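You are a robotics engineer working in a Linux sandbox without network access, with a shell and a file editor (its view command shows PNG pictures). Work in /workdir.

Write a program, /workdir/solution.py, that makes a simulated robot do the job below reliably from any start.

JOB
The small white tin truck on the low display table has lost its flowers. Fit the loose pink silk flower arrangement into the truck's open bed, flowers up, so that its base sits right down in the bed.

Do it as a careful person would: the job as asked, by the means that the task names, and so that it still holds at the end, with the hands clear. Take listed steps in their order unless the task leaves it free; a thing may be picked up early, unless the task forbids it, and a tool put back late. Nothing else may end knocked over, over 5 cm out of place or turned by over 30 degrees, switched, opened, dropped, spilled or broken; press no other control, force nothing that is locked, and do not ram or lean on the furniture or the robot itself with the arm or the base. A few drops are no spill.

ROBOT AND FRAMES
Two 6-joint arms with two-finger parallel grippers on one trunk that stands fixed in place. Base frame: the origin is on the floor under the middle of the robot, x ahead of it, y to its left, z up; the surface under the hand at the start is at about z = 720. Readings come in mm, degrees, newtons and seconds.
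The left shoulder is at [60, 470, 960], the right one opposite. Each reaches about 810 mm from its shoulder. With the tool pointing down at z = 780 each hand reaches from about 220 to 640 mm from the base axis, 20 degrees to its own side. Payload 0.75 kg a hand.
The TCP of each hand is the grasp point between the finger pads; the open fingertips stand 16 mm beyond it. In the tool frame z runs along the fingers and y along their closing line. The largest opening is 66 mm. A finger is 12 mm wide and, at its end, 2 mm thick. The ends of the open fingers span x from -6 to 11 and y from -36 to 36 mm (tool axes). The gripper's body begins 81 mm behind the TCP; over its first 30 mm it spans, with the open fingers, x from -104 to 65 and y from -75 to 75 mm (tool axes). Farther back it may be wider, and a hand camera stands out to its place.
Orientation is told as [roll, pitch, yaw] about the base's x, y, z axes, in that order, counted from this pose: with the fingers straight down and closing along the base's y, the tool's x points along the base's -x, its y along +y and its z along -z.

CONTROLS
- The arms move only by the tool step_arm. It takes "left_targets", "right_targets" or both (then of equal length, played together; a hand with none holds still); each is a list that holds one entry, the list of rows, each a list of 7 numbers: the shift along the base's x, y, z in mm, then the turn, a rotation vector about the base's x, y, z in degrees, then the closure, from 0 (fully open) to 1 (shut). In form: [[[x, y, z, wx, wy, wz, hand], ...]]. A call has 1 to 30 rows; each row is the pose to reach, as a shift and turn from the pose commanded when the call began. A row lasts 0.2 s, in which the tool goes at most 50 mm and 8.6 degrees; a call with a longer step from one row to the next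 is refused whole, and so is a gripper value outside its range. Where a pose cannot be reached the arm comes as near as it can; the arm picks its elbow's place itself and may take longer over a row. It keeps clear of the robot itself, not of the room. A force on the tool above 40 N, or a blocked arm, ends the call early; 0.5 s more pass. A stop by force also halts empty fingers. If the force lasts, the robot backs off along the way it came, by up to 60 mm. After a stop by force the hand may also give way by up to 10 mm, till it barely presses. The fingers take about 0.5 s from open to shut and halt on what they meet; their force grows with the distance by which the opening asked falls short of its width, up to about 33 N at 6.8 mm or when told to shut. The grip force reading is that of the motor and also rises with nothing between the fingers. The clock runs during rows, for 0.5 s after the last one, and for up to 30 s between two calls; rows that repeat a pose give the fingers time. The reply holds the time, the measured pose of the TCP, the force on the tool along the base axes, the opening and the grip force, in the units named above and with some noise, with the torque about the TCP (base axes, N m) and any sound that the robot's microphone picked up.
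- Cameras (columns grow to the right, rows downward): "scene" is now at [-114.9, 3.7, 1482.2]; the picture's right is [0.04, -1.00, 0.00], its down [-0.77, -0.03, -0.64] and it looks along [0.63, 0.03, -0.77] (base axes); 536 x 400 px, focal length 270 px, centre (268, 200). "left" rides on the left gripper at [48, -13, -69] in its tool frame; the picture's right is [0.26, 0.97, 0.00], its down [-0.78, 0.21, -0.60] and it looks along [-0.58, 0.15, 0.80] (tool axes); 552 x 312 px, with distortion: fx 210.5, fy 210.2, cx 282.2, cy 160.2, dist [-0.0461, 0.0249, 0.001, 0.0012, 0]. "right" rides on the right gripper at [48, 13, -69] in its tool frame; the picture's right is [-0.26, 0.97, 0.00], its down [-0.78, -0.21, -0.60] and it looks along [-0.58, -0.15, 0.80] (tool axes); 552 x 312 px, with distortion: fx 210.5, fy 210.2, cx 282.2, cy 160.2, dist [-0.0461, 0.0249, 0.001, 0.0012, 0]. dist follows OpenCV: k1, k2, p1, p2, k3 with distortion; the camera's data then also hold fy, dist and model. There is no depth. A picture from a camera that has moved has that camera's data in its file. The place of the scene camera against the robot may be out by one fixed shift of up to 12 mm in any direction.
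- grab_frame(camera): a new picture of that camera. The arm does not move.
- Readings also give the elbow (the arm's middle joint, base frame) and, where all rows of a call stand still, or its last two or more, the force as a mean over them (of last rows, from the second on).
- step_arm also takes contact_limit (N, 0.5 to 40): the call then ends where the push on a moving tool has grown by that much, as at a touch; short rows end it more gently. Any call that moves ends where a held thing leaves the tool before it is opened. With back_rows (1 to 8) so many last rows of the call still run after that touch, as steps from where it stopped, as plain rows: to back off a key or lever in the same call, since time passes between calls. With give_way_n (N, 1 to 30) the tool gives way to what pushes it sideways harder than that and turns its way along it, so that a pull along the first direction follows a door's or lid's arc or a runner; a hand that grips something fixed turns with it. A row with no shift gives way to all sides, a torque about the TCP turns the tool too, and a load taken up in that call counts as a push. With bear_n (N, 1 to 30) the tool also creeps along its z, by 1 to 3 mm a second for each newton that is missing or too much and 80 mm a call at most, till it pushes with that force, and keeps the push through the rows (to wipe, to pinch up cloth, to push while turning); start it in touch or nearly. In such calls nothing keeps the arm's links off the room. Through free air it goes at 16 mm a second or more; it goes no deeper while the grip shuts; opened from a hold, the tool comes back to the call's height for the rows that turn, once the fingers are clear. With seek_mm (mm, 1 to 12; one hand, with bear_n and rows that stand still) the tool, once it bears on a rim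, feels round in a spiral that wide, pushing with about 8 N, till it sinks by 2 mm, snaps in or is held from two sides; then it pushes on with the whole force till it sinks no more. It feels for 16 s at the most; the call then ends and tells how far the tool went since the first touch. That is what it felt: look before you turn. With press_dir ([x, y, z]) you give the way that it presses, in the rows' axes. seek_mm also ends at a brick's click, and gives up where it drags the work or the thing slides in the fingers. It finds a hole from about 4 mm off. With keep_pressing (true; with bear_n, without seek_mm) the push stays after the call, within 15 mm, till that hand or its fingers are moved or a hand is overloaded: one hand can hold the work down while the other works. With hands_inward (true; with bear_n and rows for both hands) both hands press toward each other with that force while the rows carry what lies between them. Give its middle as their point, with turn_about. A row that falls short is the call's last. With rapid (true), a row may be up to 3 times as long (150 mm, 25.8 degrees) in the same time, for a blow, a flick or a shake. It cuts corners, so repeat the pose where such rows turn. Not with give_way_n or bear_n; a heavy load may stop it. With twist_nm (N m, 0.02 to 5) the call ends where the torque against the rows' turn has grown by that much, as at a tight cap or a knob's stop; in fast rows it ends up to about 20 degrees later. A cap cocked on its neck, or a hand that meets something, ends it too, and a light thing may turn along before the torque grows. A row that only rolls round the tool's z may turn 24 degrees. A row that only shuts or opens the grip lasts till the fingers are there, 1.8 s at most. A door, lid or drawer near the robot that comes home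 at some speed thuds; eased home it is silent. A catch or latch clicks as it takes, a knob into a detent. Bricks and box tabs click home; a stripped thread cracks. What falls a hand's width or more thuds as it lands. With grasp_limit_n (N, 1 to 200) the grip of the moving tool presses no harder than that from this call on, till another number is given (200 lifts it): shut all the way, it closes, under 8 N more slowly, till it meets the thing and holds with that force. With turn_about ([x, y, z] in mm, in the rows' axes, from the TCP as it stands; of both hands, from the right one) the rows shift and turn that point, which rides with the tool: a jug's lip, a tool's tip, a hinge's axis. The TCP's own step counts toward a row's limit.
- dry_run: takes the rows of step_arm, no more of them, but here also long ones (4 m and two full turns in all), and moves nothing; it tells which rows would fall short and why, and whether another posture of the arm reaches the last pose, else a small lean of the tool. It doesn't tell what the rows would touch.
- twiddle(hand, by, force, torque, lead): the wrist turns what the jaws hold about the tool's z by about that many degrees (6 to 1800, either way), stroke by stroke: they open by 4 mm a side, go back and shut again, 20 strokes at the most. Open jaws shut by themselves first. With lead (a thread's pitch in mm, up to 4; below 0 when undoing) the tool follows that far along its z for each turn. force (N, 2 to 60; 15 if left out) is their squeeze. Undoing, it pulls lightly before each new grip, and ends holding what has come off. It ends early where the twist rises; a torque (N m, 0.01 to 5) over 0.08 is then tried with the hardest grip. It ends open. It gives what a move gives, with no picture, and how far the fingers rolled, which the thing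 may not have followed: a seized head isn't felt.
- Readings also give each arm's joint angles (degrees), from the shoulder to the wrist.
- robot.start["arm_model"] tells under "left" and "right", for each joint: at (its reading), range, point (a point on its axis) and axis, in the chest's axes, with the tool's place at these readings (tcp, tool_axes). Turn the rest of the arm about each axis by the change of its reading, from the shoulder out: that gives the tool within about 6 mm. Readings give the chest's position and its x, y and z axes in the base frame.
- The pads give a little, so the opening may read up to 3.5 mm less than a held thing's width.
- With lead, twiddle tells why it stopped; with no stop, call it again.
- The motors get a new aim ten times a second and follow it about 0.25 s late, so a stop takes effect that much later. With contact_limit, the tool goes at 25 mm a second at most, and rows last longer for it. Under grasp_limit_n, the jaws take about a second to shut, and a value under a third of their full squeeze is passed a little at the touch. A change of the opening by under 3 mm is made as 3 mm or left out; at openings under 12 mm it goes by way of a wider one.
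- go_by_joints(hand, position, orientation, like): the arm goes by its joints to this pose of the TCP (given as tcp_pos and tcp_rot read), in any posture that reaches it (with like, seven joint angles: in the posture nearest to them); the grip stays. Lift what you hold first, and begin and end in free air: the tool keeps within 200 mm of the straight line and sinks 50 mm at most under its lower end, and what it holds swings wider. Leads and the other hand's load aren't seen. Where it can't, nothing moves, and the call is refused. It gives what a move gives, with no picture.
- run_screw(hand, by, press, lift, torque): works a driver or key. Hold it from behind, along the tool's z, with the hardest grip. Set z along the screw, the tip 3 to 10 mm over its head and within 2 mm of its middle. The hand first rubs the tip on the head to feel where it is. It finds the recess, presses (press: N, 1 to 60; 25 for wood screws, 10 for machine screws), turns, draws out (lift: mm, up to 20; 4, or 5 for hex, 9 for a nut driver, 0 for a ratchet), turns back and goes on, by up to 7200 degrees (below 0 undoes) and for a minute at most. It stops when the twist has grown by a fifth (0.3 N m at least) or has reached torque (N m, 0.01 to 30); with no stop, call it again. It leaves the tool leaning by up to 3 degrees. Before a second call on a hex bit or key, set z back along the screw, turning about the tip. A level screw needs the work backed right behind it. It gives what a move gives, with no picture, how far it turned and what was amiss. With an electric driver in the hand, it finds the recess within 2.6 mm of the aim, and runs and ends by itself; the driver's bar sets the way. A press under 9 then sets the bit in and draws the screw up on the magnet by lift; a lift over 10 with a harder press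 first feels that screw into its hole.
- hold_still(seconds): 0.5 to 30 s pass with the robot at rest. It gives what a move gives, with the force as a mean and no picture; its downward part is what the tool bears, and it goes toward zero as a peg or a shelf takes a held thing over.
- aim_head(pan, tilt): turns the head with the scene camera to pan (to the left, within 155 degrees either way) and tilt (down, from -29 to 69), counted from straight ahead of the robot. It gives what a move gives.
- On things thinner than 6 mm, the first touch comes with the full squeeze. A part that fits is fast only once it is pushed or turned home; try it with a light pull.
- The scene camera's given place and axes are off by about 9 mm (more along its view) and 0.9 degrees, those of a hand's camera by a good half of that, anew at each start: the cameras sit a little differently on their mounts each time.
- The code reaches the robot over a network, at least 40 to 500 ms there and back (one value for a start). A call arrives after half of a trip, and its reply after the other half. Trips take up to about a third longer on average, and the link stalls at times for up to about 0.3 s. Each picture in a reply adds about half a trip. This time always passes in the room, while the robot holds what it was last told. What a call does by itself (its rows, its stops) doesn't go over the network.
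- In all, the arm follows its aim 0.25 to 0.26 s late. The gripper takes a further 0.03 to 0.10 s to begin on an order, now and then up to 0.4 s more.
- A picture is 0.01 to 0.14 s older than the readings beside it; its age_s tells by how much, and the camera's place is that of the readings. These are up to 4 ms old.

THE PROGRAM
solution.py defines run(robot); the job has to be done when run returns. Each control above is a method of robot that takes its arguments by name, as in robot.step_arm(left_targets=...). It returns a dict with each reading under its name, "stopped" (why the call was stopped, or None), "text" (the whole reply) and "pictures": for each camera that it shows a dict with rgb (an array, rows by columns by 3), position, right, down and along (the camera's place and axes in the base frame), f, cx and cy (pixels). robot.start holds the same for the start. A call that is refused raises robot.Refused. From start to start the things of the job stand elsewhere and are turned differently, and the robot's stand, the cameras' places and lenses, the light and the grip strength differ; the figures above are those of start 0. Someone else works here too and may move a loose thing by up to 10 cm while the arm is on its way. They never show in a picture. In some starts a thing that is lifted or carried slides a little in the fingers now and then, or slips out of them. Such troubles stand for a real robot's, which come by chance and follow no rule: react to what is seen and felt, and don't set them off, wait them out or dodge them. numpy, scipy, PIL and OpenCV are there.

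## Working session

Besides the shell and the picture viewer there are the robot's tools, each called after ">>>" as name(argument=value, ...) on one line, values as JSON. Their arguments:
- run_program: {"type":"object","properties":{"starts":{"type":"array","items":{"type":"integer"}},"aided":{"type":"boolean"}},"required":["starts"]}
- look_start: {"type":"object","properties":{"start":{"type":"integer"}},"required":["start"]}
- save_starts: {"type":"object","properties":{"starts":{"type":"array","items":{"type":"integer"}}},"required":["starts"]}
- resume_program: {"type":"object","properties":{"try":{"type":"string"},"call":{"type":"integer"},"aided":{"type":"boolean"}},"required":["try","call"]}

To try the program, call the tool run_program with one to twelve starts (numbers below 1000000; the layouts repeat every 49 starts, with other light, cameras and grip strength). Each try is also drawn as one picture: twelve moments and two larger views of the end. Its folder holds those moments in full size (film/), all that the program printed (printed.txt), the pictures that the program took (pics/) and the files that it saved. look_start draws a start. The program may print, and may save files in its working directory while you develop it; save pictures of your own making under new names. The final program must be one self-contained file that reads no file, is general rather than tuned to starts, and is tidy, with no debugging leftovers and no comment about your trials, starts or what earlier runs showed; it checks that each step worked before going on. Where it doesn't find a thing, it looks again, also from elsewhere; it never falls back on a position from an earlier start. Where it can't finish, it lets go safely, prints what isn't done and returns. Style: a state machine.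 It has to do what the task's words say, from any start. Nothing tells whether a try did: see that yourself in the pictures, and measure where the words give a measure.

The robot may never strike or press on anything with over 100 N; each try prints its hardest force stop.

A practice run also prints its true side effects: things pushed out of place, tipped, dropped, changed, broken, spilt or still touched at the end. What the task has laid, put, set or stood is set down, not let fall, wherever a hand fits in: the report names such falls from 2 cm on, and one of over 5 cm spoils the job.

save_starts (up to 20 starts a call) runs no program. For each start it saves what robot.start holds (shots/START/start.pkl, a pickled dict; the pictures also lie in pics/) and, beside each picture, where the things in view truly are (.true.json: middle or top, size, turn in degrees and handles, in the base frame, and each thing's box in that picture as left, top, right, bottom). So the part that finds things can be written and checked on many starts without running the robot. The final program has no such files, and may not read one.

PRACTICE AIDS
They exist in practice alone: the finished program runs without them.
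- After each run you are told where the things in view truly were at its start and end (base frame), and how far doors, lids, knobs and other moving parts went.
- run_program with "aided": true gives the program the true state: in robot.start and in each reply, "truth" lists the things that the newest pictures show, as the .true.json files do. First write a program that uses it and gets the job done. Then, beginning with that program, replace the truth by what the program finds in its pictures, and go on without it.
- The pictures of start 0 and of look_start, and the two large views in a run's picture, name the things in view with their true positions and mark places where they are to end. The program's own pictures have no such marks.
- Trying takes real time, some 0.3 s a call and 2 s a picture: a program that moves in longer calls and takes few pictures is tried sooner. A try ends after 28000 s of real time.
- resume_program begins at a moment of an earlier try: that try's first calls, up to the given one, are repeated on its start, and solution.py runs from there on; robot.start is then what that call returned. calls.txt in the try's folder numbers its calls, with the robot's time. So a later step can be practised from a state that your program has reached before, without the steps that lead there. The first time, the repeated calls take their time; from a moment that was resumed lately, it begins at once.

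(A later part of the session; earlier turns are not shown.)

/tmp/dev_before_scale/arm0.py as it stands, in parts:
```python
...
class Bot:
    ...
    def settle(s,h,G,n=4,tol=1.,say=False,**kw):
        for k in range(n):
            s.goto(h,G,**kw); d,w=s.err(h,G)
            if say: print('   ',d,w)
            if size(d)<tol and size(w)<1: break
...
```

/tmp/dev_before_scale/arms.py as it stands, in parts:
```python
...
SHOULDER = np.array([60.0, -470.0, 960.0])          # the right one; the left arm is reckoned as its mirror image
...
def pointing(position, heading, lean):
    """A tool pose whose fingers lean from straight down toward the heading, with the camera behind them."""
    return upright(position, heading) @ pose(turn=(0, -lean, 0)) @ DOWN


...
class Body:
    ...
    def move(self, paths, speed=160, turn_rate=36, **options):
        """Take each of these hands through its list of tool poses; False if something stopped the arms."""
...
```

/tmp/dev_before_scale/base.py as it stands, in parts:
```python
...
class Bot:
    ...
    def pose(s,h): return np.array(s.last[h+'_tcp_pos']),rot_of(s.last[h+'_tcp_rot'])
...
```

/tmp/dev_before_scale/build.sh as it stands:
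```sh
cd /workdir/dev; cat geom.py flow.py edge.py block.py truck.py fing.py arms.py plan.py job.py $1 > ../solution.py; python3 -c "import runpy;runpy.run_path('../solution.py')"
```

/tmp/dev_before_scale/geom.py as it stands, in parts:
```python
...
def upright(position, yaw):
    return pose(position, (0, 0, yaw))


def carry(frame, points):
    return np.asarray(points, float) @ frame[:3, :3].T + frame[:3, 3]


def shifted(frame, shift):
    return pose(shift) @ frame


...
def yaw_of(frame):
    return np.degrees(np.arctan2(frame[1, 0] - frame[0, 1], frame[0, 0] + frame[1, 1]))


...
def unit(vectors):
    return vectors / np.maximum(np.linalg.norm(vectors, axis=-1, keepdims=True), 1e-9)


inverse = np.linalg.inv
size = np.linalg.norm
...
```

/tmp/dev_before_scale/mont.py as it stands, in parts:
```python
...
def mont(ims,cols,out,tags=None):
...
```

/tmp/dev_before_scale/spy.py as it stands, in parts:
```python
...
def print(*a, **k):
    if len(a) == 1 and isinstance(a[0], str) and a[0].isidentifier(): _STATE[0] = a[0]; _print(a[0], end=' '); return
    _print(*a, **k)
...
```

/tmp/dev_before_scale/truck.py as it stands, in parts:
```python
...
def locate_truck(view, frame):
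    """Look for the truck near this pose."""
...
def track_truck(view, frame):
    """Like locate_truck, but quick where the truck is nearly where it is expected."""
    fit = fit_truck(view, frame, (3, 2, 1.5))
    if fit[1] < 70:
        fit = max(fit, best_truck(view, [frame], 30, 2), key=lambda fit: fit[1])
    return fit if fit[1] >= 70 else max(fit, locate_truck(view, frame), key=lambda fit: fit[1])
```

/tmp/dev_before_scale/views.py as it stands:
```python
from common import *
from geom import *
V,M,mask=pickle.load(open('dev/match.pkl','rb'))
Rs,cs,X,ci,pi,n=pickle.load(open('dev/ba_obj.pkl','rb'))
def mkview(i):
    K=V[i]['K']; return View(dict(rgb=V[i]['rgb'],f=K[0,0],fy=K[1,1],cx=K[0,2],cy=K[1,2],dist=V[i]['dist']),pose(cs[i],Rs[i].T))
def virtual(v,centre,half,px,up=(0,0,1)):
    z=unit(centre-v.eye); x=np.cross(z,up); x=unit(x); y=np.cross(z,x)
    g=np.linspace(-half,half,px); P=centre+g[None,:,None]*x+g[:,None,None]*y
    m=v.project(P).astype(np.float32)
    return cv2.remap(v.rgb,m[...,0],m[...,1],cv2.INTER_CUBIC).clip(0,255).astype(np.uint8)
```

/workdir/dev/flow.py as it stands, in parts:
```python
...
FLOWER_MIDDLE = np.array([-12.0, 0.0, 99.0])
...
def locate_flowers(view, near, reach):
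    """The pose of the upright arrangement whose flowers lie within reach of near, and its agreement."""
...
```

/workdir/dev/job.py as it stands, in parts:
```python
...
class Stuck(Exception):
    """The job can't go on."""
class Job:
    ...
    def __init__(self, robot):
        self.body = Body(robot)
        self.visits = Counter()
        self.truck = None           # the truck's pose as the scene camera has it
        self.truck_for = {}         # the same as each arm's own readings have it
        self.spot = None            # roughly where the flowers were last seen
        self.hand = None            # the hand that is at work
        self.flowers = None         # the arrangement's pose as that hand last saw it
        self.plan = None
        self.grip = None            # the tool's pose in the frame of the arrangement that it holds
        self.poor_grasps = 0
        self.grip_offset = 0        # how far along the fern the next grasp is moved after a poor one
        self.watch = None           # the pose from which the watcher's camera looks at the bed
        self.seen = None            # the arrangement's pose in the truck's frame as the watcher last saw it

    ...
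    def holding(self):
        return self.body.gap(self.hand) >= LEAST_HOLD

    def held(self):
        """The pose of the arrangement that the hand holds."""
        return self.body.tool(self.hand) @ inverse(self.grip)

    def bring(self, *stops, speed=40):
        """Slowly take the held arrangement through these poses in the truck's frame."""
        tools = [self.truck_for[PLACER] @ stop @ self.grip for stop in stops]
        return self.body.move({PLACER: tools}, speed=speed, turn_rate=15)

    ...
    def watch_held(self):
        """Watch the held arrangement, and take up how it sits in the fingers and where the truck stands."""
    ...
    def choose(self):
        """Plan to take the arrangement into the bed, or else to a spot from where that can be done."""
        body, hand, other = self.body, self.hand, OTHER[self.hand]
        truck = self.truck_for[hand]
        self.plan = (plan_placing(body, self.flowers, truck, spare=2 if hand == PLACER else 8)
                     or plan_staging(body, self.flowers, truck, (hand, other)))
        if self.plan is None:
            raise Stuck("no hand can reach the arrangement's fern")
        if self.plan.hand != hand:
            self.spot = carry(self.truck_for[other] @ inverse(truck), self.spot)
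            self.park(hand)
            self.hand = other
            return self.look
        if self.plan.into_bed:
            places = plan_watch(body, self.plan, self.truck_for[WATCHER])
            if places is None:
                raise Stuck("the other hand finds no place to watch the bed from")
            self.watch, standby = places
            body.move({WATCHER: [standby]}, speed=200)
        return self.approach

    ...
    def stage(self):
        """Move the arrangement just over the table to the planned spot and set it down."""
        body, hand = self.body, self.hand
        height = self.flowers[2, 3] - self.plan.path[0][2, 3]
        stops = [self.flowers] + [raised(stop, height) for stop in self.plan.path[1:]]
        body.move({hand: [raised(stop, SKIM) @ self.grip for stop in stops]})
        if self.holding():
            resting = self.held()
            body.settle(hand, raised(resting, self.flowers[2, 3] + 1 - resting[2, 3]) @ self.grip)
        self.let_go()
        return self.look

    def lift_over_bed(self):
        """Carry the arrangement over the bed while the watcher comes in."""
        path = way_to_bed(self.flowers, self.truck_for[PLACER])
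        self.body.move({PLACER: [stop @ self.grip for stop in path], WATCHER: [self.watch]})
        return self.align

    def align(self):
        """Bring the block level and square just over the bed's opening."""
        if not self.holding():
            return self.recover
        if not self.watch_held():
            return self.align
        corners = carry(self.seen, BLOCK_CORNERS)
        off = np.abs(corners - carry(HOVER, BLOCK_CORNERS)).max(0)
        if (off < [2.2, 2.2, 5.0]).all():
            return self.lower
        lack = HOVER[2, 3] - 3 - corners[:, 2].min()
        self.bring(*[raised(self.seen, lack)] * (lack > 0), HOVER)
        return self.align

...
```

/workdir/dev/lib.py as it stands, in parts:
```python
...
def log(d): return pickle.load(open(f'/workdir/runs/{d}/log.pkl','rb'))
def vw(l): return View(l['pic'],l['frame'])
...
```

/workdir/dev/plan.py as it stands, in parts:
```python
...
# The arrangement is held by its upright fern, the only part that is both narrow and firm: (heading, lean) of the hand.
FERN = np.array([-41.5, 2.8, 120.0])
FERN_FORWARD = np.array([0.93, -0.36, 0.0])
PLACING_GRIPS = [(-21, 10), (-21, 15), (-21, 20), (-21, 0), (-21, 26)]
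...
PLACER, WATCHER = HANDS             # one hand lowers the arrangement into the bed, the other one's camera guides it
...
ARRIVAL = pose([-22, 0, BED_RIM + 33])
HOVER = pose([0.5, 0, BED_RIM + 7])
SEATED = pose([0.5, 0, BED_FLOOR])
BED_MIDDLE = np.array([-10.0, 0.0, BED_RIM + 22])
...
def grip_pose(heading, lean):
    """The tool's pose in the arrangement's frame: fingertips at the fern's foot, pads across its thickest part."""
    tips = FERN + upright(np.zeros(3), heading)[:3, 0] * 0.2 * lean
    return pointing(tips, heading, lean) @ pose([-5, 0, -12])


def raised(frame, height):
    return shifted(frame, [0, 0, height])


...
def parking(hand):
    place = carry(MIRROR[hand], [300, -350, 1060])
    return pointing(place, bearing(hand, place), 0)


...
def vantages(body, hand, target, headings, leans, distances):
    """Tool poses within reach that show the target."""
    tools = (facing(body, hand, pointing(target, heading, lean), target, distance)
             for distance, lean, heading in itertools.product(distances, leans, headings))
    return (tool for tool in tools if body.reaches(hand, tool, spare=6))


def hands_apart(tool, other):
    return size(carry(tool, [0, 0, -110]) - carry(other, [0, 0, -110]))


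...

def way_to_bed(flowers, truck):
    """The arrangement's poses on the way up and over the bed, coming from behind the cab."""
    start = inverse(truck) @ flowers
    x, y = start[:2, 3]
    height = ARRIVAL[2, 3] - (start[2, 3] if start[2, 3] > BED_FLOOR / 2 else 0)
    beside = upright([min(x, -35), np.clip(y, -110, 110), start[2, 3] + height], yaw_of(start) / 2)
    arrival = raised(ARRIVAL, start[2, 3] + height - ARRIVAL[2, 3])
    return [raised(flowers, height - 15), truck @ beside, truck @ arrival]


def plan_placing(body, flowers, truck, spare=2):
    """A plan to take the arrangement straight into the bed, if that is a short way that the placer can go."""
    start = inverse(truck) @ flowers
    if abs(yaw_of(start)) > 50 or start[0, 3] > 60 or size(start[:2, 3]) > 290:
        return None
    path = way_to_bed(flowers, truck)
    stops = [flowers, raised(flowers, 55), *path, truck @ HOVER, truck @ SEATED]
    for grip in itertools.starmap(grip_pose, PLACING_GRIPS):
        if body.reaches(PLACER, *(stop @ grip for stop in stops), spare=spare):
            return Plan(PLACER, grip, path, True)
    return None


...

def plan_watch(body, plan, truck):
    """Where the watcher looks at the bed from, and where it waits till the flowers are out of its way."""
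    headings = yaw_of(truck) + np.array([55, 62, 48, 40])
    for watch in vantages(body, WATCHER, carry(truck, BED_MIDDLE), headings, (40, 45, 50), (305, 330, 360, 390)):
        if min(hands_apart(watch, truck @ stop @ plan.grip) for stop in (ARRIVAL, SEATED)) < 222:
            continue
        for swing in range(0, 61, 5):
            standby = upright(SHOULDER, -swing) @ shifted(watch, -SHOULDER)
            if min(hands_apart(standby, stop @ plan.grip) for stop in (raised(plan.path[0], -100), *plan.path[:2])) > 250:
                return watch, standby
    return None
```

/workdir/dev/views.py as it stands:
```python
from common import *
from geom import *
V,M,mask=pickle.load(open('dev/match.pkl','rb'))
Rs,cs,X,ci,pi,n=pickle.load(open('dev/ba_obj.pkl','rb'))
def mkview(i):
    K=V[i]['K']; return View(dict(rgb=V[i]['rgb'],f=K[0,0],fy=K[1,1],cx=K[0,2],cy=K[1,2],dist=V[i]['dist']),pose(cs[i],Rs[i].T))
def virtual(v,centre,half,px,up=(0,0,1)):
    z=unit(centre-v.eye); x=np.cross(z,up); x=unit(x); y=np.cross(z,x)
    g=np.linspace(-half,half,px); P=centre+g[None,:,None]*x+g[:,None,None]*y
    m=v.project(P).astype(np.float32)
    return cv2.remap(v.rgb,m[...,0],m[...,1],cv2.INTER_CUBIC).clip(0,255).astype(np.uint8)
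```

```bash
cd /workdir; cat > /tmp/p.py <<'E'
import sys,glob; sys.path.insert(0,'dev')
from lib import *
for s in (38,4,35,2):
    L=log(f'023_start{s}'); out=[]
    for i,l in enumerate(L[1:-1],1):
        f=l['truth'].get('F'); 
        if not f: out.append(f'{i}:nof'); continue
        v=vw(l); F,sc=locate_flowers(v,np.array(f['centre'])+[0,0,26],60)
        e=carry(inverse(F),v.eye)-FLOWER_MIDDLE if F is not None else np.ones(3)
        out.append('%d: %.1f el%.0f %s'%(i,sc,np.degrees(np.arctan2(e[2],size(e[:2]))),'' if F is None else (carry(F,[3,0,73])-f['centre']).round()))
    print(s,' | '.join(out))
E
python3 /tmp/p.py
```

```text
38 1: 14.7 el56 [-3. 11.  5.] | 2: 10.9 el67 [-5.  4.  2.] | 3: 11.5 el57 [-8.  5.  3.] | 4: 11.0 el69 [-5.  6.  2.] | 5: 9.6 el61 [-8.  5.  3.] | 6: 9.0 el56 [-8.  6.  3.] | 7: 10.1 el65 [-6.  7.  2.] | 8: 13.2 el58 [-7.  5.  3.] | 9: 10.2 el57 [-7.  6.  3.] | 10: 11.8 el62 [-6.  7.  2.] | 11: 13.0 el69 [-5.  6.  2.] | 12: 10.3 el61 [-10.   5.   3.] | 13: 17.8 el77 [-5.  4.  2.] | 14: 13.9 el74 [-4.  4.  2.] | 15: 3.5 el47 [-47.  11. -14.] | 16: 4.4 el74 [-45.   3.  14.] | 17: 5.2 el74 [-48.  10.   3.] | 18: 4.0 el68 [-73. -22. -15.] | 19: 3.7 el52 [-24.   8.   2.] | 20: 4.3 el65 [-33. -15.   3.] | 21: 3.8 el77 [-45.  13. -11.] | 22: 3.6 el68 [-42. -72.   8.] | 23: 2.8 el52 [-66.  18.   0.] | 24: 4.5 el72 [-48.   2.  10.] | 25: 15.4 el61 [-61.   2.  -8.] | 26: 4.4 el71 [-47. -39.  26.] | 27: 3.8 el53 [-42.  10.   6.] | 28: 4.3 el72 [-47.   2.  11.] | 29: 5.8 el72 [-33. -28.  -2.] | 30: 0.0 el45 [-51. -20. -12.] | 31: 4.5 el72 [-50.  -9.  22.] | 32: 4.0 el65 [-44.  13.  -3.] | 33: 4.4 el61 [-48.  13.   8.] | 34: 3.9 el52 [-50.  -6.  14.] | 35: 4.5 el65 [-35.   1.   6.] | 36: 4.9 el73 [-42.  31.  10.] | 37: 4.1 el59 [-52. -17. -11.]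 | 38: 4.3 el42 [-39.   7.  12.] | 39: 4.1 el62 [-50.  -4.   9.] | 40: 4.0 el68 [-43.   4. -13.] | 41: 3.9 el71 [-43. -27.  -9.] | 42: 3.2 el54 [-41. -40.   9.] | 43: 4.6 el67 [-41.  17.   3.] | 44: 4.7 el53 [-77.  -2.  11.] | 45: 4.8 el61 [-42. -22.  20.] | 46: 3.4 el47 [-55. -20.  -0.] | 47: 3.9 el64 [-59. -22.  19.] | 48: 3.3 el61 [-34. -17.  13.] | 49: 3.9 el63 [-62. -70. -13.] | 50: 3.9 el51 [-55. -20.  19.] | 51: 3.9 el63 [-28.   3.  11.] | 52: 4.8 el73 [-38.   3.  -2.] | 53: 4.2 el66 [-27. -21.   2.] | 54: 4.2 el52 [-41. -12.   0.] | 55: 4.1 el63 [-37. -22.  22.] | 56: 3.7 el70 [-44. -16.  27.]
4 1: 9.4 el82 [ 7. -7.  0.] | 2: 11.2 el61 [1. 8. 3.] | 3: 12.9 el75 [1. 5. 2.] | 4: 14.1 el77 [0. 3. 1.] | 5: 14.3 el75 [-0.  2.  1.] | 6: 12.0 el78 [0. 4. 2.] | 7: 13.0 el74 [1. 5. 2.] | 8: 17.5 el76 [0. 4. 1.] | 9: 15.1 el76 [1. 2. 1.] | 10: 11.8 el69 [ 6. 16.  2.] | 11: 14.3 el79 [ 6. 15.  2.] | 12: 10.0 el50 [-0. 13.  4.] | 13: 13.5 el65 [3. 7. 2.] | 14: 7.9 el49 [ 3. 13.  4.] | 15: 6.8 el63 [ 2. 11.  5.] | 16: 18.3 el75 [-0.  4.  2.] | 17: 8.2 el52 [ 2. 12.  5.] | 18: 8.6 el46 [ 4. 14.  5.] | 19: 11.5 el69 [2. 6. 1.] | 20: 11.2 el61 [2. 8. 3.] | 21: 11.6 el67 [2. 5. 2.] | 22: 9.2 el50 [ 2. 13.  4.] | 23: 7.7 el82 [-3.  5.  3.] | 24: 17.0 el70 [-4.  2.  2.] | 25: 16.8 el66 [-4.  1.  2.] | 26: 7.0 el75 [-4.  3.  3.] | 27: 7.7 el82 [-2.  6.  4.] | 28: 14.8 el70 [-4.  2.  3.] | 29: 13.7 el65 [-4.  1.  3.] | 30: 9.5 el75 [-4.  3.  3.] | 31: 7.6 el82 [-2.  6.  4.] | 32: 14.5 el70 [-4.  2.  3.] | 33: 8.9 el46 [-2. 14.  3.] | 34: 7.9 el44 [ 4. 14.  4.] | 35: 5.3 el84 [-4. -1.  1.] | 36: 11.3 el72 [-4. -2.  1.] | 37: 15.3 el65 [-4. -3.  1.] | 38: 8.6 el77 [-4. -1.  2.] | 39: 0.0 el84 [-12. -18. -12.] | 40: 10.4 el71 [-4. -2.  1.] | 41: 13.3 el64 [-4. -3.  2.] | 42: 8.8 el78 [-4.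 -2.  3.] | 43: 3.9 el85 [-3. -0.  1.] | 44: 10.6 el71 [-4. -2.  2.] | 45: 13.1 el65 [-4. -2.  1.]
35 1: 12.1 el67 [  3. -13.   1.] | 2: 11.3 el66 [-1. -5. -1.] | 3: 8.3 el51 [ 1. -4. -1.] | 4: 12.4 el67 [-5. -6. -0.] | 5: 11.7 el69 [-5. -6. -1.] | 6: 13.5 el66 [-5. -6. -0.] | 7: 11.6 el73 [-5. -6. -0.] | 8: 10.6 el68 [ 1. -7.  1.] | 9: 11.0 el47 [-0. -4. -2.] | 10: 10.0 el58 [-2. -5. -1.] | 11: 8.6 el56 [-1. -4. -1.] | 12: 11.3 el63 [-1. -6. -0.] | 13: 10.9 el74 [ 0. -7. -0.] | 14: 8.8 el70 [-0. -7.  1.] | 15: 12.7 el63 [-1. -7. -1.] | 16: 11.0 el54 [-0. -4. -2.] | 17: 10.2 el66 [ 1. -6. -0.] | 18: 10.9 el77 [-0. -7. -0.] | 19: 12.3 el79 [-0. -7. -0.] | 20: 12.5 el75 [ 0. -7.  1.] | 21: 9.6 el66 [ 1. -6. -1.] | 22: 13.2 el77 [-0. -7. -0.] | 23: 13.5 el78 [-0. -7. -1.] | 24: 11.2 el76 [-0. -7.  1.] | 25: 10.3 el66 [ 1. -6. -1.] | 26: 13.6 el78 [ 0. -7. -0.] | 27: 12.9 el78 [-0. -7. -0.] | 28: 12.4 el76 [-0. -7.  0.] | 29: 9.6 el66 [-0. -5. -1.]
2 1: 4.7 el72 [ 1. -4.  3.] | 2: 8.2 el46 [ 0. -0.  1.] | 3: 13.4 el67 [-0.  2.  1.] | 4: 9.6 el53 [ 2. -4.  2.] | 5: 8.9 el44 [2. 3. 2.] | 6: 9.5 el48 [2. 1. 2.] | 7: 10.5 el69 [-2.  1.  2.] | 8: 10.1 el64 [ 2. -5.  1.] | 9: 14.3 el75 [-0. -6.  0.] | 10: 10.5 el55 [ 1. -2.  1.] | 11: 7.7 el78 [-2. -3.  2.] | 12: 6.8 el82 [-2. -5.  1.] | 13: 9.6 el77 [-1. -6.  1.] | 14: 7.5 el83 [-3. -4.  1.] | 15: 3.2 el74 [-9. -5. 13.] | 16: 6.7 el83 [-2. -5.  1.] | 17: 9.3 el76 [-1. -6.  1.] | 18: 8.2 el82 [-3. -3.  2.] | 19: 6.9 el78 [-2. -3.  2.] | 20: 7.8 el83 [-2. -4.  1.] | 21: 9.3 el76 [-1. -6.  1.] | 22: 7.3 el83 [-3. -4.  1.] | 23: 5.0 el65 [-0. -3.  1.] | 24: 6.7 el76 [-3. -6.  1.] | 25: 7.7 el56 [-0. -2.  1.] | 26: 6.8 el57 [ 3. -3.  0.] | 27: 10.5 el78 [-0. -3.  1.] | 28: 12.6 el77 [ 0. -5.  1.] | 29: 9.3 el78 [-1. -3.  1.] | 30: 5.2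 el58 [ 4. -3. -0.] | 31: 12.8 el79 [ 0. -3.  0.] | 32: 12.4 el77 [ 1. -5.  1.] | 33: 8.8 el78 [-1. -3.  1.] | 34: 5.9 el58 [ 4. -3. -0.] | 35: 12.6 el78 [-1. -4.  1.] | 36: 13.5 el77 [ 1. -5.  1.] | 37: 9.5 el78 [-1. -3.  1.] | 38: 6.8 el52 [ 2. -1.  1.] | 39: 8.8 el52 [2. 1. 2.] | 40: 10.2 el69 [1. 0. 1.]
```

```bash
cd /workdir; python3 - <<'E'
s=open('dev/plan.py').read()
s=s.replace("FERN = np.array([-41.5, 2.8, 120.0])\nFERN_FORWARD = np.array([0.93, -0.36, 0.0])","FERN = np.array([-36.8, 1.0, 120.5])\nFERN_FORWARD = np.array([0.95, -0.32, 0.0])")
s=s.replace("(-21, ","(-19, ").replace("(159, ","(161, ")
s=s.replace('''    tips = FERN + upright(np.zeros(3), heading)[:3, 0] * 0.2 * lean
    return pointing(tips, heading, lean) @ pose([-5, 0, -12])''','''    return pointing(FERN, heading, lean) @ pose([-5, 0, -12])''')
a=s.index("def way_to_bed"); b=s.index("def plan_placing")
s=s[:a]+'''def way_to_bed(flowers, truck):
    """The arrangement's poses on the way up and over the bed, coming from behind the cab."""
    start = inverse(truck) @ flowers
    (x, y, z), yaw, height = start[:3, 3], yaw_of(start), ARRIVAL[2, 3]
    above = upright([x, y, max(z, height - 12)], yaw)
    beside = upright([min(x, -30), np.clip(y, -110, 110), height], yaw / 2)
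    return [truck @ stop for stop in (above, beside, ARRIVAL)]


'''+s[b:]
a=s.index("def plan_watch")
s=s[:a]+'''def watch_places(body, truck, placer_tools):
    """Poses from which the watcher sees the bed and keeps clear of the placer; best first."""
    for heading in yaw_of(truck) + np.array([55, 64, 47, 72, 40]):
        tools = vantages(body, WATCHER, carry(truck, BED_MIDDLE), [heading], (40, 45, 50), (305, 330, 360, 390))
        yield from itertools.islice((tool for tool in tools if hands_apart(tool, *placer_tools) > 222), 1)


def standby(watch, placer_tools):
    """The watcher's pose swung aside about its shoulder till it is well out of the placer's way."""
    swung = (upright(SHOULDER, -swing) @ shifted(watch, -SHOULDER) for swing in range(0, 61, 5))
    return next((tool for tool in swung if hands_apart(tool, *placer_tools) > 280), parking(WATCHER))
'''
s=s.replace('''def hands_apart(tool, other):
    return size(carry(tool, [0, 0, -110]) - carry(other, [0, 0, -110]))''','''def hands_apart(tool, *others):
    """The least distance between the grippers' bodies' middles."""
    return min(size(carry(tool, [0, 0, -110]) - carry(other, [0, 0, -110])) for other in others)''')
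open('dev/plan.py','w').write(s)

s=open('dev/job.py').read()
s=s.replace('''            places = plan_watch(body, self.plan, self.truck_for[WATCHER])
            if places is None:
                raise Stuck("the other hand finds no place to watch the bed from")
            self.watch, standby = places
            body.move({WATCHER: [standby]}, speed=200)
''','''            at_bed = [truck @ stop @ self.plan.grip for stop in (ARRIVAL, SEATED)]
            self.watches = list(watch_places(body, self.truck_for[WATCHER], at_bed))
            if not self.watches:
                raise Stuck("the other hand finds no place to watch the bed from")
            on_way = [stop @ self.plan.grip for stop in (self.flowers, *self.plan.path)]
            body.move({WATCHER: [standby(self.watches[0], on_way)]}, speed=200)
''')
s=s.replace("self.watch = None           # the pose from which the watcher's camera looks at the bed","self.watches = []           # poses from which the watcher looks at the bed; the first is in use")
s=s.replace('''        """Carry the arrangement over the bed while the watcher comes in."""
        path = way_to_bed(self.flowers, self.truck_for[PLACER])
        self.body.move({PLACER: [stop @ self.grip for stop in path], WATCHER: [self.watch]})
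        return self.align
''','''        """Lift the arrangement and, if the hold is still good, carry it over the bed."""
        body = self.body
        body.move({PLACER: [raised(self.flowers, 35) @ self.grip]}, speed=100)
        if not self.holding():
            return self.recover
        path = way_to_bed(self.held(), self.truck_for[PLACER])
        if not body.move({PLACER: [stop @ self.grip for stop in path]}, speed=130):
            return self.recover
        body.move({WATCHER: self.watches[:1]}, speed=200)
        return self.align
''')
s=s.replace('''        if not self.watch_held():
            return self.align
''','''        if not self.watch_held():
            self.watches = self.watches[1:] + self.watches[:1]
            self.body.move({WATCHER: self.watches[:1]})
            return self.align
''')
s=s.replace('''        self.bring(*[raised(self.seen, lack)] * (lack > 0), HOVER)''','''        self.bring(*([raised(self.seen, lack)] if lack > 0 else []), HOVER)''')
s=s.replace("self.flowers[2, 3] + 1 - resting[2, 3]","self.flowers[2, 3] + 5 - resting[2, 3]").replace("body.settle(hand, raised(resting, self.flowers[2, 3] + 5 - resting[2, 3]) @ self.grip)","body.move({hand: [raised(resting, self.flowers[2, 3] + 5 - resting[2, 3]) @ self.grip]}, speed=40)")
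open('dev/job.py','w').write(s)
E
sh dev/build.sh spy.py
```

```text
(no output)
```

>>> run_program(starts=[9,16,27], aided=true)

```text
start 9: the program ran to its end; ended at 179 s after 92 calls; force stops 0; side effects: posy is still touched; picture: runs/024_start9/film.png
truly, at the start (base frame, mm): small silk flower arrangement middle [459.0, -149.0, 793.0], turned 21.0 degrees; third top-shelf truck bed top [517.0, 50.0, 751.0], turned 0.0 degrees; third top-shelf truck rear wheels middle [508.0, 50.0, 747.0], turned to 0.0 degrees (shut 0.0, open 360.0); small tin truck middle [605.0, 50.0, 804.0], turned 0.0 degrees; third top-shelf truck front wheels middle [695.0, 50.0, 747.0], turned to 0.0 degrees (shut 0.0, open 360.0); navy ceramic pumpkin middle [628.0, 468.0, 814.0], turned -93.0 degrees
truly, at the end (base frame, mm): small silk flower arrangement middle [556.0, 50.0, 886.0], turned 1.0 degrees; third top-shelf truck bed top [551.0, 50.0, 751.0], turned 0.0 degrees; third top-shelf truck rear wheels middle [542.0, 50.0, 747.0], turned to 72.4 degrees (shut 0.0, open 360.0); small tin truck middle [639.0, 51.0, 804.0], turned 0.0 degrees; third top-shelf truck front wheels middle [729.0, 52.0, 747.0], turned to 72.2 degrees (shut 0.0, open 360.0); jar candle middle [834.0, 330.0, 1004.0], turned -92.0 degrees; candle lid middle [824.0, 340.0, 849.0], turned -124.0 degrees; candle lid middle [834.0, 330.0, 1059.0], turned -92.0 degrees
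truly, parts that move: third top-shelf truck rear wheels turns from 0 (shut) to 360 (open) degrees: 0 at the start, -2.3 to 76.8 on the way, 72.4 at the end; third top-shelf truck front wheels turns from 0 (shut) to 360 (open) degrees: 0 at the start, -2.3 to 76.6 on the way, 72.2 at the end
 0.1] c[1 3 91] true [2 4 89] y0 t0 B[517 50 751 0] g8.2 
align@100 #15r T113 H9.9 [1.6 1.2 94.4 -0.2 0.1 -0.1] c[2 1 94] true [2 1 93] y0 t1 B[517 50 751 0] g8.2 
lower@100 #16r T111 H11.5 [-3.1 0.1 81.0 -0.5 0.2 -0.2] c[-3 1 81] true [-2 2 80] y0 t0 B[516 50 751 0] g8.2 
lower@103 #17r T104 H9.5 [1.9 -0.2 73.3 -0.1 -1.1 -0.1] c[1 -0 73] true [0 -1 73] y0 t1 B[520 50 751 0] g8.2 
lower@107 #18r T98 H9.8 [0.7 -2.5 72.4 -2.2 -5.8 0.0] c[-7 0 72] true [-5 1 71] y0 t6 B[536 50 751 0] g8.2 
align@114 #19r T106 H9.0 [-0.4 -1.2 73.4 -1.4 -4.4 0.2] c[-6 1 73] true [-5 0 72] y-1 t5 B[529 50 751 1] g8.2 
align@119 #20r T116 H9.8 [-1.4 -0.4 85.6 -0.7 0.8 0.3] c[-0 0 86] true [1 1 85] y-1 t1 B[527 50 751 1] g8.2 
align@122 #21r T114 H10.5 [1.2 -0.7 96.2 0.8 -0.3 -0.4] c[1 -2 96] true [2 -1 95] y-1 t0 B[527 50 751 1] g8.2 
lower@122 #22r T109 H9.0 [-1.9 0.9 80.4 -0.0 0.6 -0.1] c[-1 1 80] true [0 1 79] y-1 t1 B[527 50 751 1] g8.2 
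lower@126 #23r T110 H9.7 [-2.7 -1.2 74.2 -0.0 -1.4 -0.3] c[-4 -1 74] true [-3 -1 73] y-1 t2 B[533 50 751 1] g8.2 
lower@130 #24r T107 H11.9 [-1.3 0.4 73.5 2.2 -5.4 0.5] c[-8 -2 73] true [-8 -3 73] y-1 t6 B[550 50 751 1] g8.6 
align@137 #25r T99 H8.8 [-1.9 0.8 78.3 1.5 -3.7 0.5] c[-7 -1 78] true [-5 0 77] y1 t4 B[544 50 751 0] g8.2 
align@141 #26r T109 H8.9 [-3.0 -0.0 79.1 -0.9 2.0 0.3] c[-1 1 79] true [1 3 78] y1 t2 B[540 50 751 0] g8.2 
align@145 #27r T100 H8.2 [-1.7 1.0 84.5 -0.3 1.1 -0.2] c[-0 1 84] true [1 1 85] y0 t1 B[539 50 751 0] g8.2 
align@148 #28r T107 H10.2 [1.5 -0.4 96.7 1.3 -0.8 -0.5] c[0 -2 97] true [1 -1 95] y0 t1 B[540 50 751 0] g8.2 
lower@148 #29r T115 H8.9 [-1.6 -1.0 82.3 -0.2 0.6 0.5] c[-1 -1 82] true [1 2 80] y1 t1 B[541 50 751 0] g8.2 
lower@151 #30r T101 H9.1 [-1.2 -0.1 76.0 -0.8 -1.9 -0.2] c[-4 1 76] true [-2 3 74] y0 t2 B[549 50 751 0] g8.2 
lower@155 #31r T98 H8.1 [-0.7 0.5 74.9 -0.7 -0.9 0.1] c[-2 1 75] true [-1 2 74] y0 t1 B[553 50 751 0] g8.2 
align@162 #32r T102 H10.2 [-1.9 -0.1 85.2 -1.2 0.1 0.1] c[-2 1 85] true [-1 2 84] y0 t1 B[551 50 751 0] g8.2 
align@165 #33r T105 H8.4 [0.2 3.5 90.8 0.9 0.2 -0.3] c[0 2 91] true [1 3 90] y0 t1 B[551 50 751 0] g8.2 
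align@168 #34r T104 H10.2 [-3.1 0.8 88.7 -0.0 0.4 0.5] c[-3 1 89] true [-1 2 87] y1 t0 B[551 50 751 0] g8.2 
align@172 #35r T103 H9.7 [-0.2 3.8 91.4 0.8 0.2 -0.3] c[0 3 91] true [0 3 90] y0 t1 B[551 50 751 0] g8.2 
align@175 #36r T106 H9.0 [0.6 -2.9 94.0 -0.3 -0.2 -0.1] c[0 -3 94] true [1 -2 92] y0 t1 B[551 50 751 0] g8.2 Not done: the step 'align' keeps failing

start 16: the program ran to its end; ended at 158 s after 91 calls; force stops 0; side effects: truck was pushed out of place; posy is still touched; picture: runs/024_start16/film.png
truly, at the start (base frame, mm): small silk flower arrangement middle [315.0, -116.0, 793.0], turned 20.0 degrees; third top-shelf truck bed top [467.0, 100.0, 751.0], turned 0.0 degrees; third top-shelf truck rear wheels middle [458.0, 100.0, 747.0], turned to 0.0 degrees (shut 0.0, open 360.0); small tin truck middle [555.0, 100.0, 804.0], turned 0.0 degrees; third top-shelf truck front wheels middle [645.0, 100.0, 747.0], turned to 0.0 degrees (shut 0.0, open 360.0)
truly, at the end (base frame, mm): small silk flower arrangement middle [523.0, 93.0, 882.0], turned -1.0 degrees; third top-shelf truck rear wheels middle [510.0, 96.0, 747.0], turned to 113.6 degrees (shut 0.0, open 360.0); small tin truck middle [607.0, 94.0, 804.0], turned -1.0 degrees; third top-shelf truck front wheels middle [697.0, 92.0, 747.0], turned to 107.0 degrees (shut 0.0, open 360.0); jar candle middle [784.0, 380.0, 1004.0], turned -92.0 degrees; candle lid middle [774.0, 390.0, 849.0], turned -124.0 degrees; boxwood sprig middle [747.0, -177.0, 740.0], turned 0.0 degrees; candle lid middle [784.0, 380.0, 1059.0], turned -92.0 degrees; jar candle middle [774.0, 390.0, 794.0], turned -124.0 degrees
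truly, parts that move: third top-shelf truck rear wheels turns from 0 (shut) to 360 (open) degrees: 0 at the start, 0 to 135.7 on the way, 113.6 at the end; third top-shelf truck front wheels turns from 0 (shut) to 360 (open) degrees: 0 at the start, 0 to 129.1 on the way, 107 at the end
t0 B[473 100 751 -2] g8.3 
align@87 #14r T107 H9.3 [-0.9 4.8 88.2 0.2 0.6 0.7] c[-0 5 88] true [1 5 88] y0 t1 B[473 100 751 -2] g8.3 
align@90 #15r T103 H11.5 [1.1 1.2 92.5 0.6 -0.1 -0.2] c[1 0 93] true [1 0 91] y0 t0 B[473 100 751 -2] g8.3 
lower@90 #16r T99 H9.9 [-3.0 1.2 75.1 -0.6 0.9 0.2] c[-2 2 75] true [-1 3 74] y0 t1 B[473 100 751 -2] g8.3 
lower@93 #17r T98 H11.0 [-2.0 1.4 75.2 0.9 -4.9 0.4] c[-8 0 75] true [-8 2 74] y0 t5 B[487 99 751 -2] g8.5 
align@100 #18r T103 H9.8 [-1.6 2.9 75.3 -0.1 -3.5 0.4] c[-6 3 75] true [-5 2 75] y0 t4 B[479 100 751 -2] g8.3 
align@103 #19r T97 H10.5 [1.1 -0.8 91.5 -0.2 0.1 0.2] c[1 -1 92] true [2 0 89] y0 t1 B[478 100 751 -2] g8.3 
lower@103 #20r T92 H7.2 [-2.5 1.4 75.0 -0.4 0.9 0.5] c[-1 2 75] true [-1 2 74] y0 t1 B[479 100 751 -2] g8.3 
lower@106 #21r T89 H10.9 [-3.2 -0.1 75.1 2.1 -3.1 0.4] c[-7 -3 75] true [-6 -0 73] y0 t4 B[490 99 751 -2] g8.5 
align@112 #22r T101 H10.8 [-2.9 -3.3 79.8 -0.2 -2.4 0.5] c[-6 -3 80] true [-5 -2 79] y0 t3 B[487 99 751 -2] g8.3 
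align@116 #23r T100 H12.1 [0.6 -0.2 92.9 -0.2 -0.3 0.1] c[0 0 93] true [1 1 91] y0 t0 B[486 99 751 -2] g8.3 
lower@116 #24r T101 H10.4 [-3.3 -1.2 78.2 -0.7 1.0 0.5] c[-2 -0 78] true [-0 0 77] y0 t1 B[486 99 751 -2] g8.3 
lower@119 #25r T87 H10.3 [-1.5 0.5 73.0 -0.5 -3.0 0.6] c[-5 1 73] true [-4 -0 72] y0 t3 B[497 99 751 -2] g8.3 
lower@122 #26r T76 H8.7 [-1.2 -2.9 71.2 -2.8 -5.3 0.1] c[-8 1 71] true [-7 1 70] y0 t6 B[517 98 751 -2] g8.3 
align@129 #27r T72 H8.7 [-0.4 0.5 76.7 -1.9 -4.4 0.1] c[-6 3 77] true [-7 1 76] y-1 t5 B[512 97 751 -1] g8.3 
align@132 #28r T73 H7.3 [-1.7 -1.3 87.8 -0.7 0.9 0.2] c[-1 -0 88] true [0 -2 88] y-1 t1 B[510 97 751 -1] g8.3 
align@135 #29r T73 H7.2 [-3.9 -4.4 89.3 -0.7 1.0 -0.6] c[-3 -4 89] true [-2 -4 89] y-1 t0 B[510 97 751 -1] g8.3 
align@138 #30r T69 H7.2 [-0.2 -0.3 89.4 -0.3 -0.0 -0.3] c[-0 -0 89] true [-1 -2 91] y-1 t1 B[510 97 751 -1] g8.3 
lower@138 #31r T74 H7.2 [-3.3 0.2 79.1 2.2 -0.1 0.1] c[-3 -3 79] true [-2 -2 76] y-1 t1 B[508 97 751 -1] g8.3 
lower@142 #32r T75 H7.1 [-2.7 -0.1 74.8 -1.1 -1.4 -0.1] c[-4 1 75] true [-3 2 74] y-1 t2 B[515 96 751 -1] g8.3 
lower@145 #33r T72 H9.0 [-1.9 0.8 75.0 2.2 -5.1 0.2] c[-8 -2 75] true [-7 -1 73] y0 t5 B[529 96 751 -1] g8.8 
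align@152 #34r T72 H8.1 [-0.1 -2.6 81.7 -0.4 -2.6 -0.5] c[-4 -2 82] true [-2 -1 80] y-1 t3 B[520 96 751 -1] g8.3 
align@155 #35r T76 H8.0 [-2.7 1.3 79.5 -1.2 1.8 -0.2] c[-0 3 79] true [-0 2 80] y-1 t1 B[518 96 751 -1] g8.3 Not done: the step 'align' keeps failing

start 27: the program ran to its end; ended at 225 s after 98 calls; force stops 0; side effects: truck was pushed out of place; posy is still touched; posy does not stay where it was left; picture: runs/024_start27/film.png
truly, at the start (base frame, mm): small silk flower arrangement middle [329.0, -121.0, 793.0], turned 15.0 degrees; third top-shelf truck bed top [467.0, 100.0, 751.0], turned 0.0 degrees; third top-shelf truck rear wheels middle [458.0, 100.0, 747.0], turned to 0.0 degrees (shut 0.0, open 360.0); small tin truck middle [555.0, 100.0, 804.0], turned 0.0 degrees
truly, at the end (base frame, mm): small silk flower arrangement middle [548.0, 103.0, 883.0], turned 1.0 degrees; third top-shelf truck bed top [545.0, 99.0, 751.0], turned 2.0 degrees; third top-shelf truck rear wheels middle [536.0, 99.0, 747.0], turned to 167.4 degrees (shut 0.0, open 360.0); small tin truck middle [633.0, 102.0, 804.0], turned 2.0 degrees; third top-shelf truck front wheels middle [723.0, 106.0, 747.0], turned to 167.1 degrees (shut 0.0, open 360.0); jar candle middle [784.0, 380.0, 1004.0], turned -92.0 degrees; candle lid middle [774.0, 390.0, 849.0], turned -124.0 degrees; candle lid middle [784.0, 380.0, 1059.0], turned -92.0 degrees; jar candle middle [774.0, 390.0, 794.0], turned -124.0 degrees; boxwood sprig middle [747.0, -177.0, 740.0], turned 0.0 degrees; navy ceramic pumpkin middle [578.0, 518.0, 814.0], turned -93.0 degrees
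truly, parts that move: third top-shelf truck rear wheels turns from 0 (shut) to 360 (open) degrees: 0 at the start, 0 to 167.4 on the way, 167.4 at the end; third top-shelf truck front wheels turns from 0 (shut) to 360 (open) degrees: 0 at the start, 0 to 167.1 on the way, 167.1 at the end
3.5 -5.7 0.2] c[-9 -3 74] true [-8 -2 72] y0 t7 B[491 100 751 0] g9.2 
align@122 #14r T95 H12.4 [-0.8 2.1 74.7 1.1 -4.2 0.3] c[-6 1 75] true [-6 1 74] y0 t4 B[486 100 751 0] g8.6 
align@127 #15r T100 H7.2 [-1.8 -3.7 86.8 -2.4 2.3 0.8] c[1 -1 87] true [2 0 86] y0 t3 B[484 100 751 0] g8.5 
align@132 #16r T101 H9.2 [-1.0 0.8 89.2 0.3 0.4 -0.2] c[-1 0 89] true [1 2 88] y0 t1 B[485 100 751 0] g8.5 
align@135 #17r T100 H11.2 [1.0 0.9 93.0 0.8 -0.0 -0.6] c[1 -0 93] true [2 0 92] y0 t0 B[485 100 751 0] g8.5 
lower@135 #18r T94 H10.2 [-0.4 -1.0 81.7 -1.3 0.5 0.6] c[0 1 82] true [1 1 81] y0 t1 B[485 100 751 0] g8.5 
lower@139 #19r T93 H10.4 [1.7 1.3 73.7 0.4 -1.1 0.5] c[0 1 74] true [0 0 73] y0 t1 B[487 100 751 0] g8.3 
lower@143 #20r T92 H9.9 [1.3 -1.4 71.1 -2.8 -5.8 0.2] c[-6 2 71] true [-5 1 70] y0 t6 B[504 100 751 1] g8.5 
align@152 #21r T89 H8.9 [-1.4 -3.2 75.3 -3.5 -4.2 0.1] c[-7 1 75] true [-5 1 74] y0 t5 B[500 99 751 2] g8.5 
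align@156 #22r T90 H8.3 [-0.5 0.5 88.8 0.0 0.2 -0.2] c[-0 1 89] true [2 2 89] y-1 t1 B[499 98 751 2] g8.5 
align@160 #23r T89 H9.1 [0.1 0.7 95.8 0.9 -0.2 -0.5] c[-0 -0 96] true [-0 -0 95] y-1 t1 B[499 98 751 2] g8.3 
lower@160 #24r T89 H7.1 [-2.1 -0.3 82.5 -0.2 0.4 0.1] c[-2 0 83] true [-0 -0 81] y0 t1 B[499 98 751 2] g8.3 
lower@164 #25r T83 H8.7 [-0.8 -1.5 74.6 -0.5 -5.0 0.9] c[-7 -1 75] true [-6 -1 72] y0 t5 B[513 99 751 2] g8.3 
lower@168 #26r T68 H7.0 [-2.4 -2.8 72.8 -2.6 -5.3 1.0] c[-9 1 73] true [-7 2 70] y0 t6 B[532 99 751 2] g8.3 
align@177 #27r T69 H7.2 [-1.7 -1.4 77.6 -1.9 -5.0 0.7] c[-8 1 78] true [-7 1 76] y0 t5 B[527 99 751 2] g8.3 
align@183 #28r T69 H7.3 [-2.8 -1.5 89.3 -0.1 1.0 -0.0] c[-2 -1 89] true [-0 -1 87] y0 t1 B[527 99 751 2] g8.3 
align@188 #29r T66 H8.1 [1.5 0.2 89.4 -1.2 0.8 -0.2] c[3 2 89] true [2 -0 91] y0 t0 B[528 99 751 2] g8.3 
align@194 #30r T73 H8.0 [-0.5 -1.1 94.5 1.0 -1.0 -0.4] c[-2 -2 95] true [-2 -3 93] y-1 t1 B[529 99 751 2] g8.3 
lower@194 #31r T71 H8.0 [-3.5 1.7 74.7 0.6 0.6 0.2] c[-3 1 75] true [-1 1 73] y0 t1 B[529 99 751 2] g8.3 
lower@198 #32r T60 H7.1 [-2.5 1.7 75.4 1.2 -5.3 0.5] c[-9 0 75] true [-7 1 74] y0 t5 B[544 99 751 2] g8.3 
align@207 #33r T57 H7.8 [-5.9 -1.4 84.7 0.4 -3.9 -0.2] c[-11 -2 85] true [-7 2 83] y0 t5 B[542 99 751 2] g8.3 
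align@214 #34r T58 H9.3 [3.3 4.2 94.8 -0.1 -1.1 0.6] c[2 4 95] true [1 4 95] y1 t1 B[545 99 751 2] g8.3 
align@219 #35r T57 H8.0 [-7.5 -1.1 98.1 0.6 -0.4 0.0] c[-8 -2 98] true [-6 1 95] y0 t0 B[545 99 751 2] g8.3 Not done: the step 'align' keeps failing
```

```bash
cd /workdir; cat > /tmp/p.py <<'E'
import sys; sys.path.insert(0,'dev')
from lib import *
from views import mkview,virtual
ims=[];tags=[]
for d,i in (('024_start9',17),('024_start9',18),('024_start16',16),('024_start16',17)):
    l=log(d)[i]; v=vw(l); T,_=track_truck(v,l['job']['truck_for']['right'])
    ims.append(virtual(v,carry(T,[40,-20,135]),75,450)); tags.append(f'{d} {i}')
W=[mkview(i) for i in range(93)]
e=np.array([unit(v.eye-[50,0,75]) for v in W]); order=np.argsort(-e[:,0])
for i in list(order[:4])+list(np.argsort(-e[:,2])[:2])+list(np.argsort(-e[:,1])[:1])+list(np.argsort(e[:,1])[:1]):
    ims.append(virtual(W[i],np.array([45,0,75.]),75,450)); tags.append(f'{i} {e[i].round(1)}')
mont(ims,4,'/tmp/a.png',tags)
E
python3 /tmp/p.py
```

```text
(no output)
```

View /tmp/a.png

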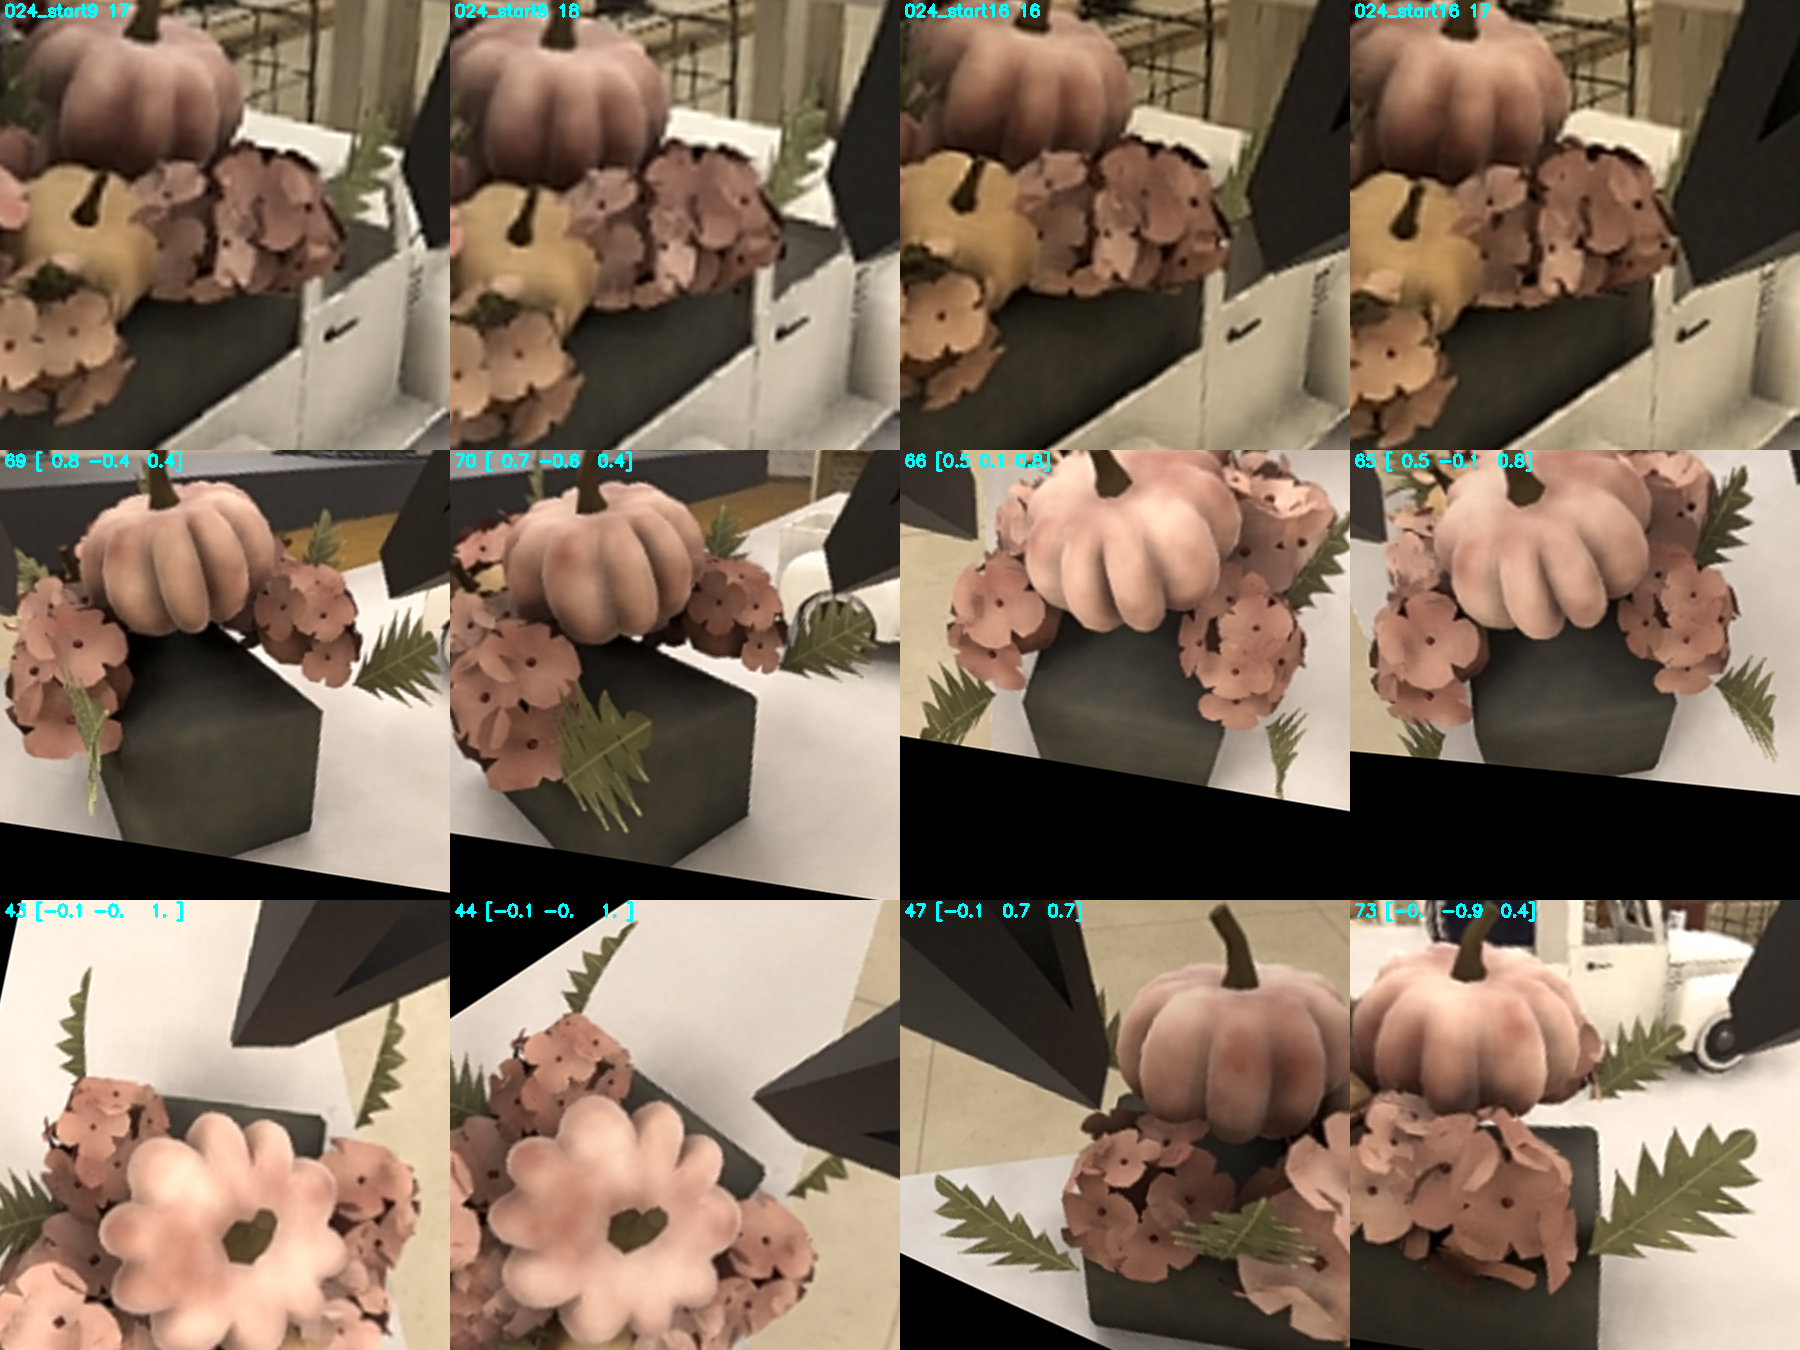

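```bash
cd /workdir; cat > /tmp/p.py <<'E'
import sys; sys.path.insert(0,'dev')
from lib import *
from views import mkview,virtual
ims=[];tags=[]
for d in ('024_start9','024_start16','024_start27','022_start4'):
  for i in (1,2):
    l=log(d)[i]; v=vw(l); T,_=locate_truck(v,l['job']['truck'])
    im=virtual(v,carry(T,[0,0,65]),85,450).astype(float); im=(255*(im/255)**.6).astype(np.uint8)
    ims.append(im); tags.append(f'{d} {i}')
mont(ims,4,'/tmp/a.png',tags)
E
python3 /tmp/p.py
```

```text
(no output)
```

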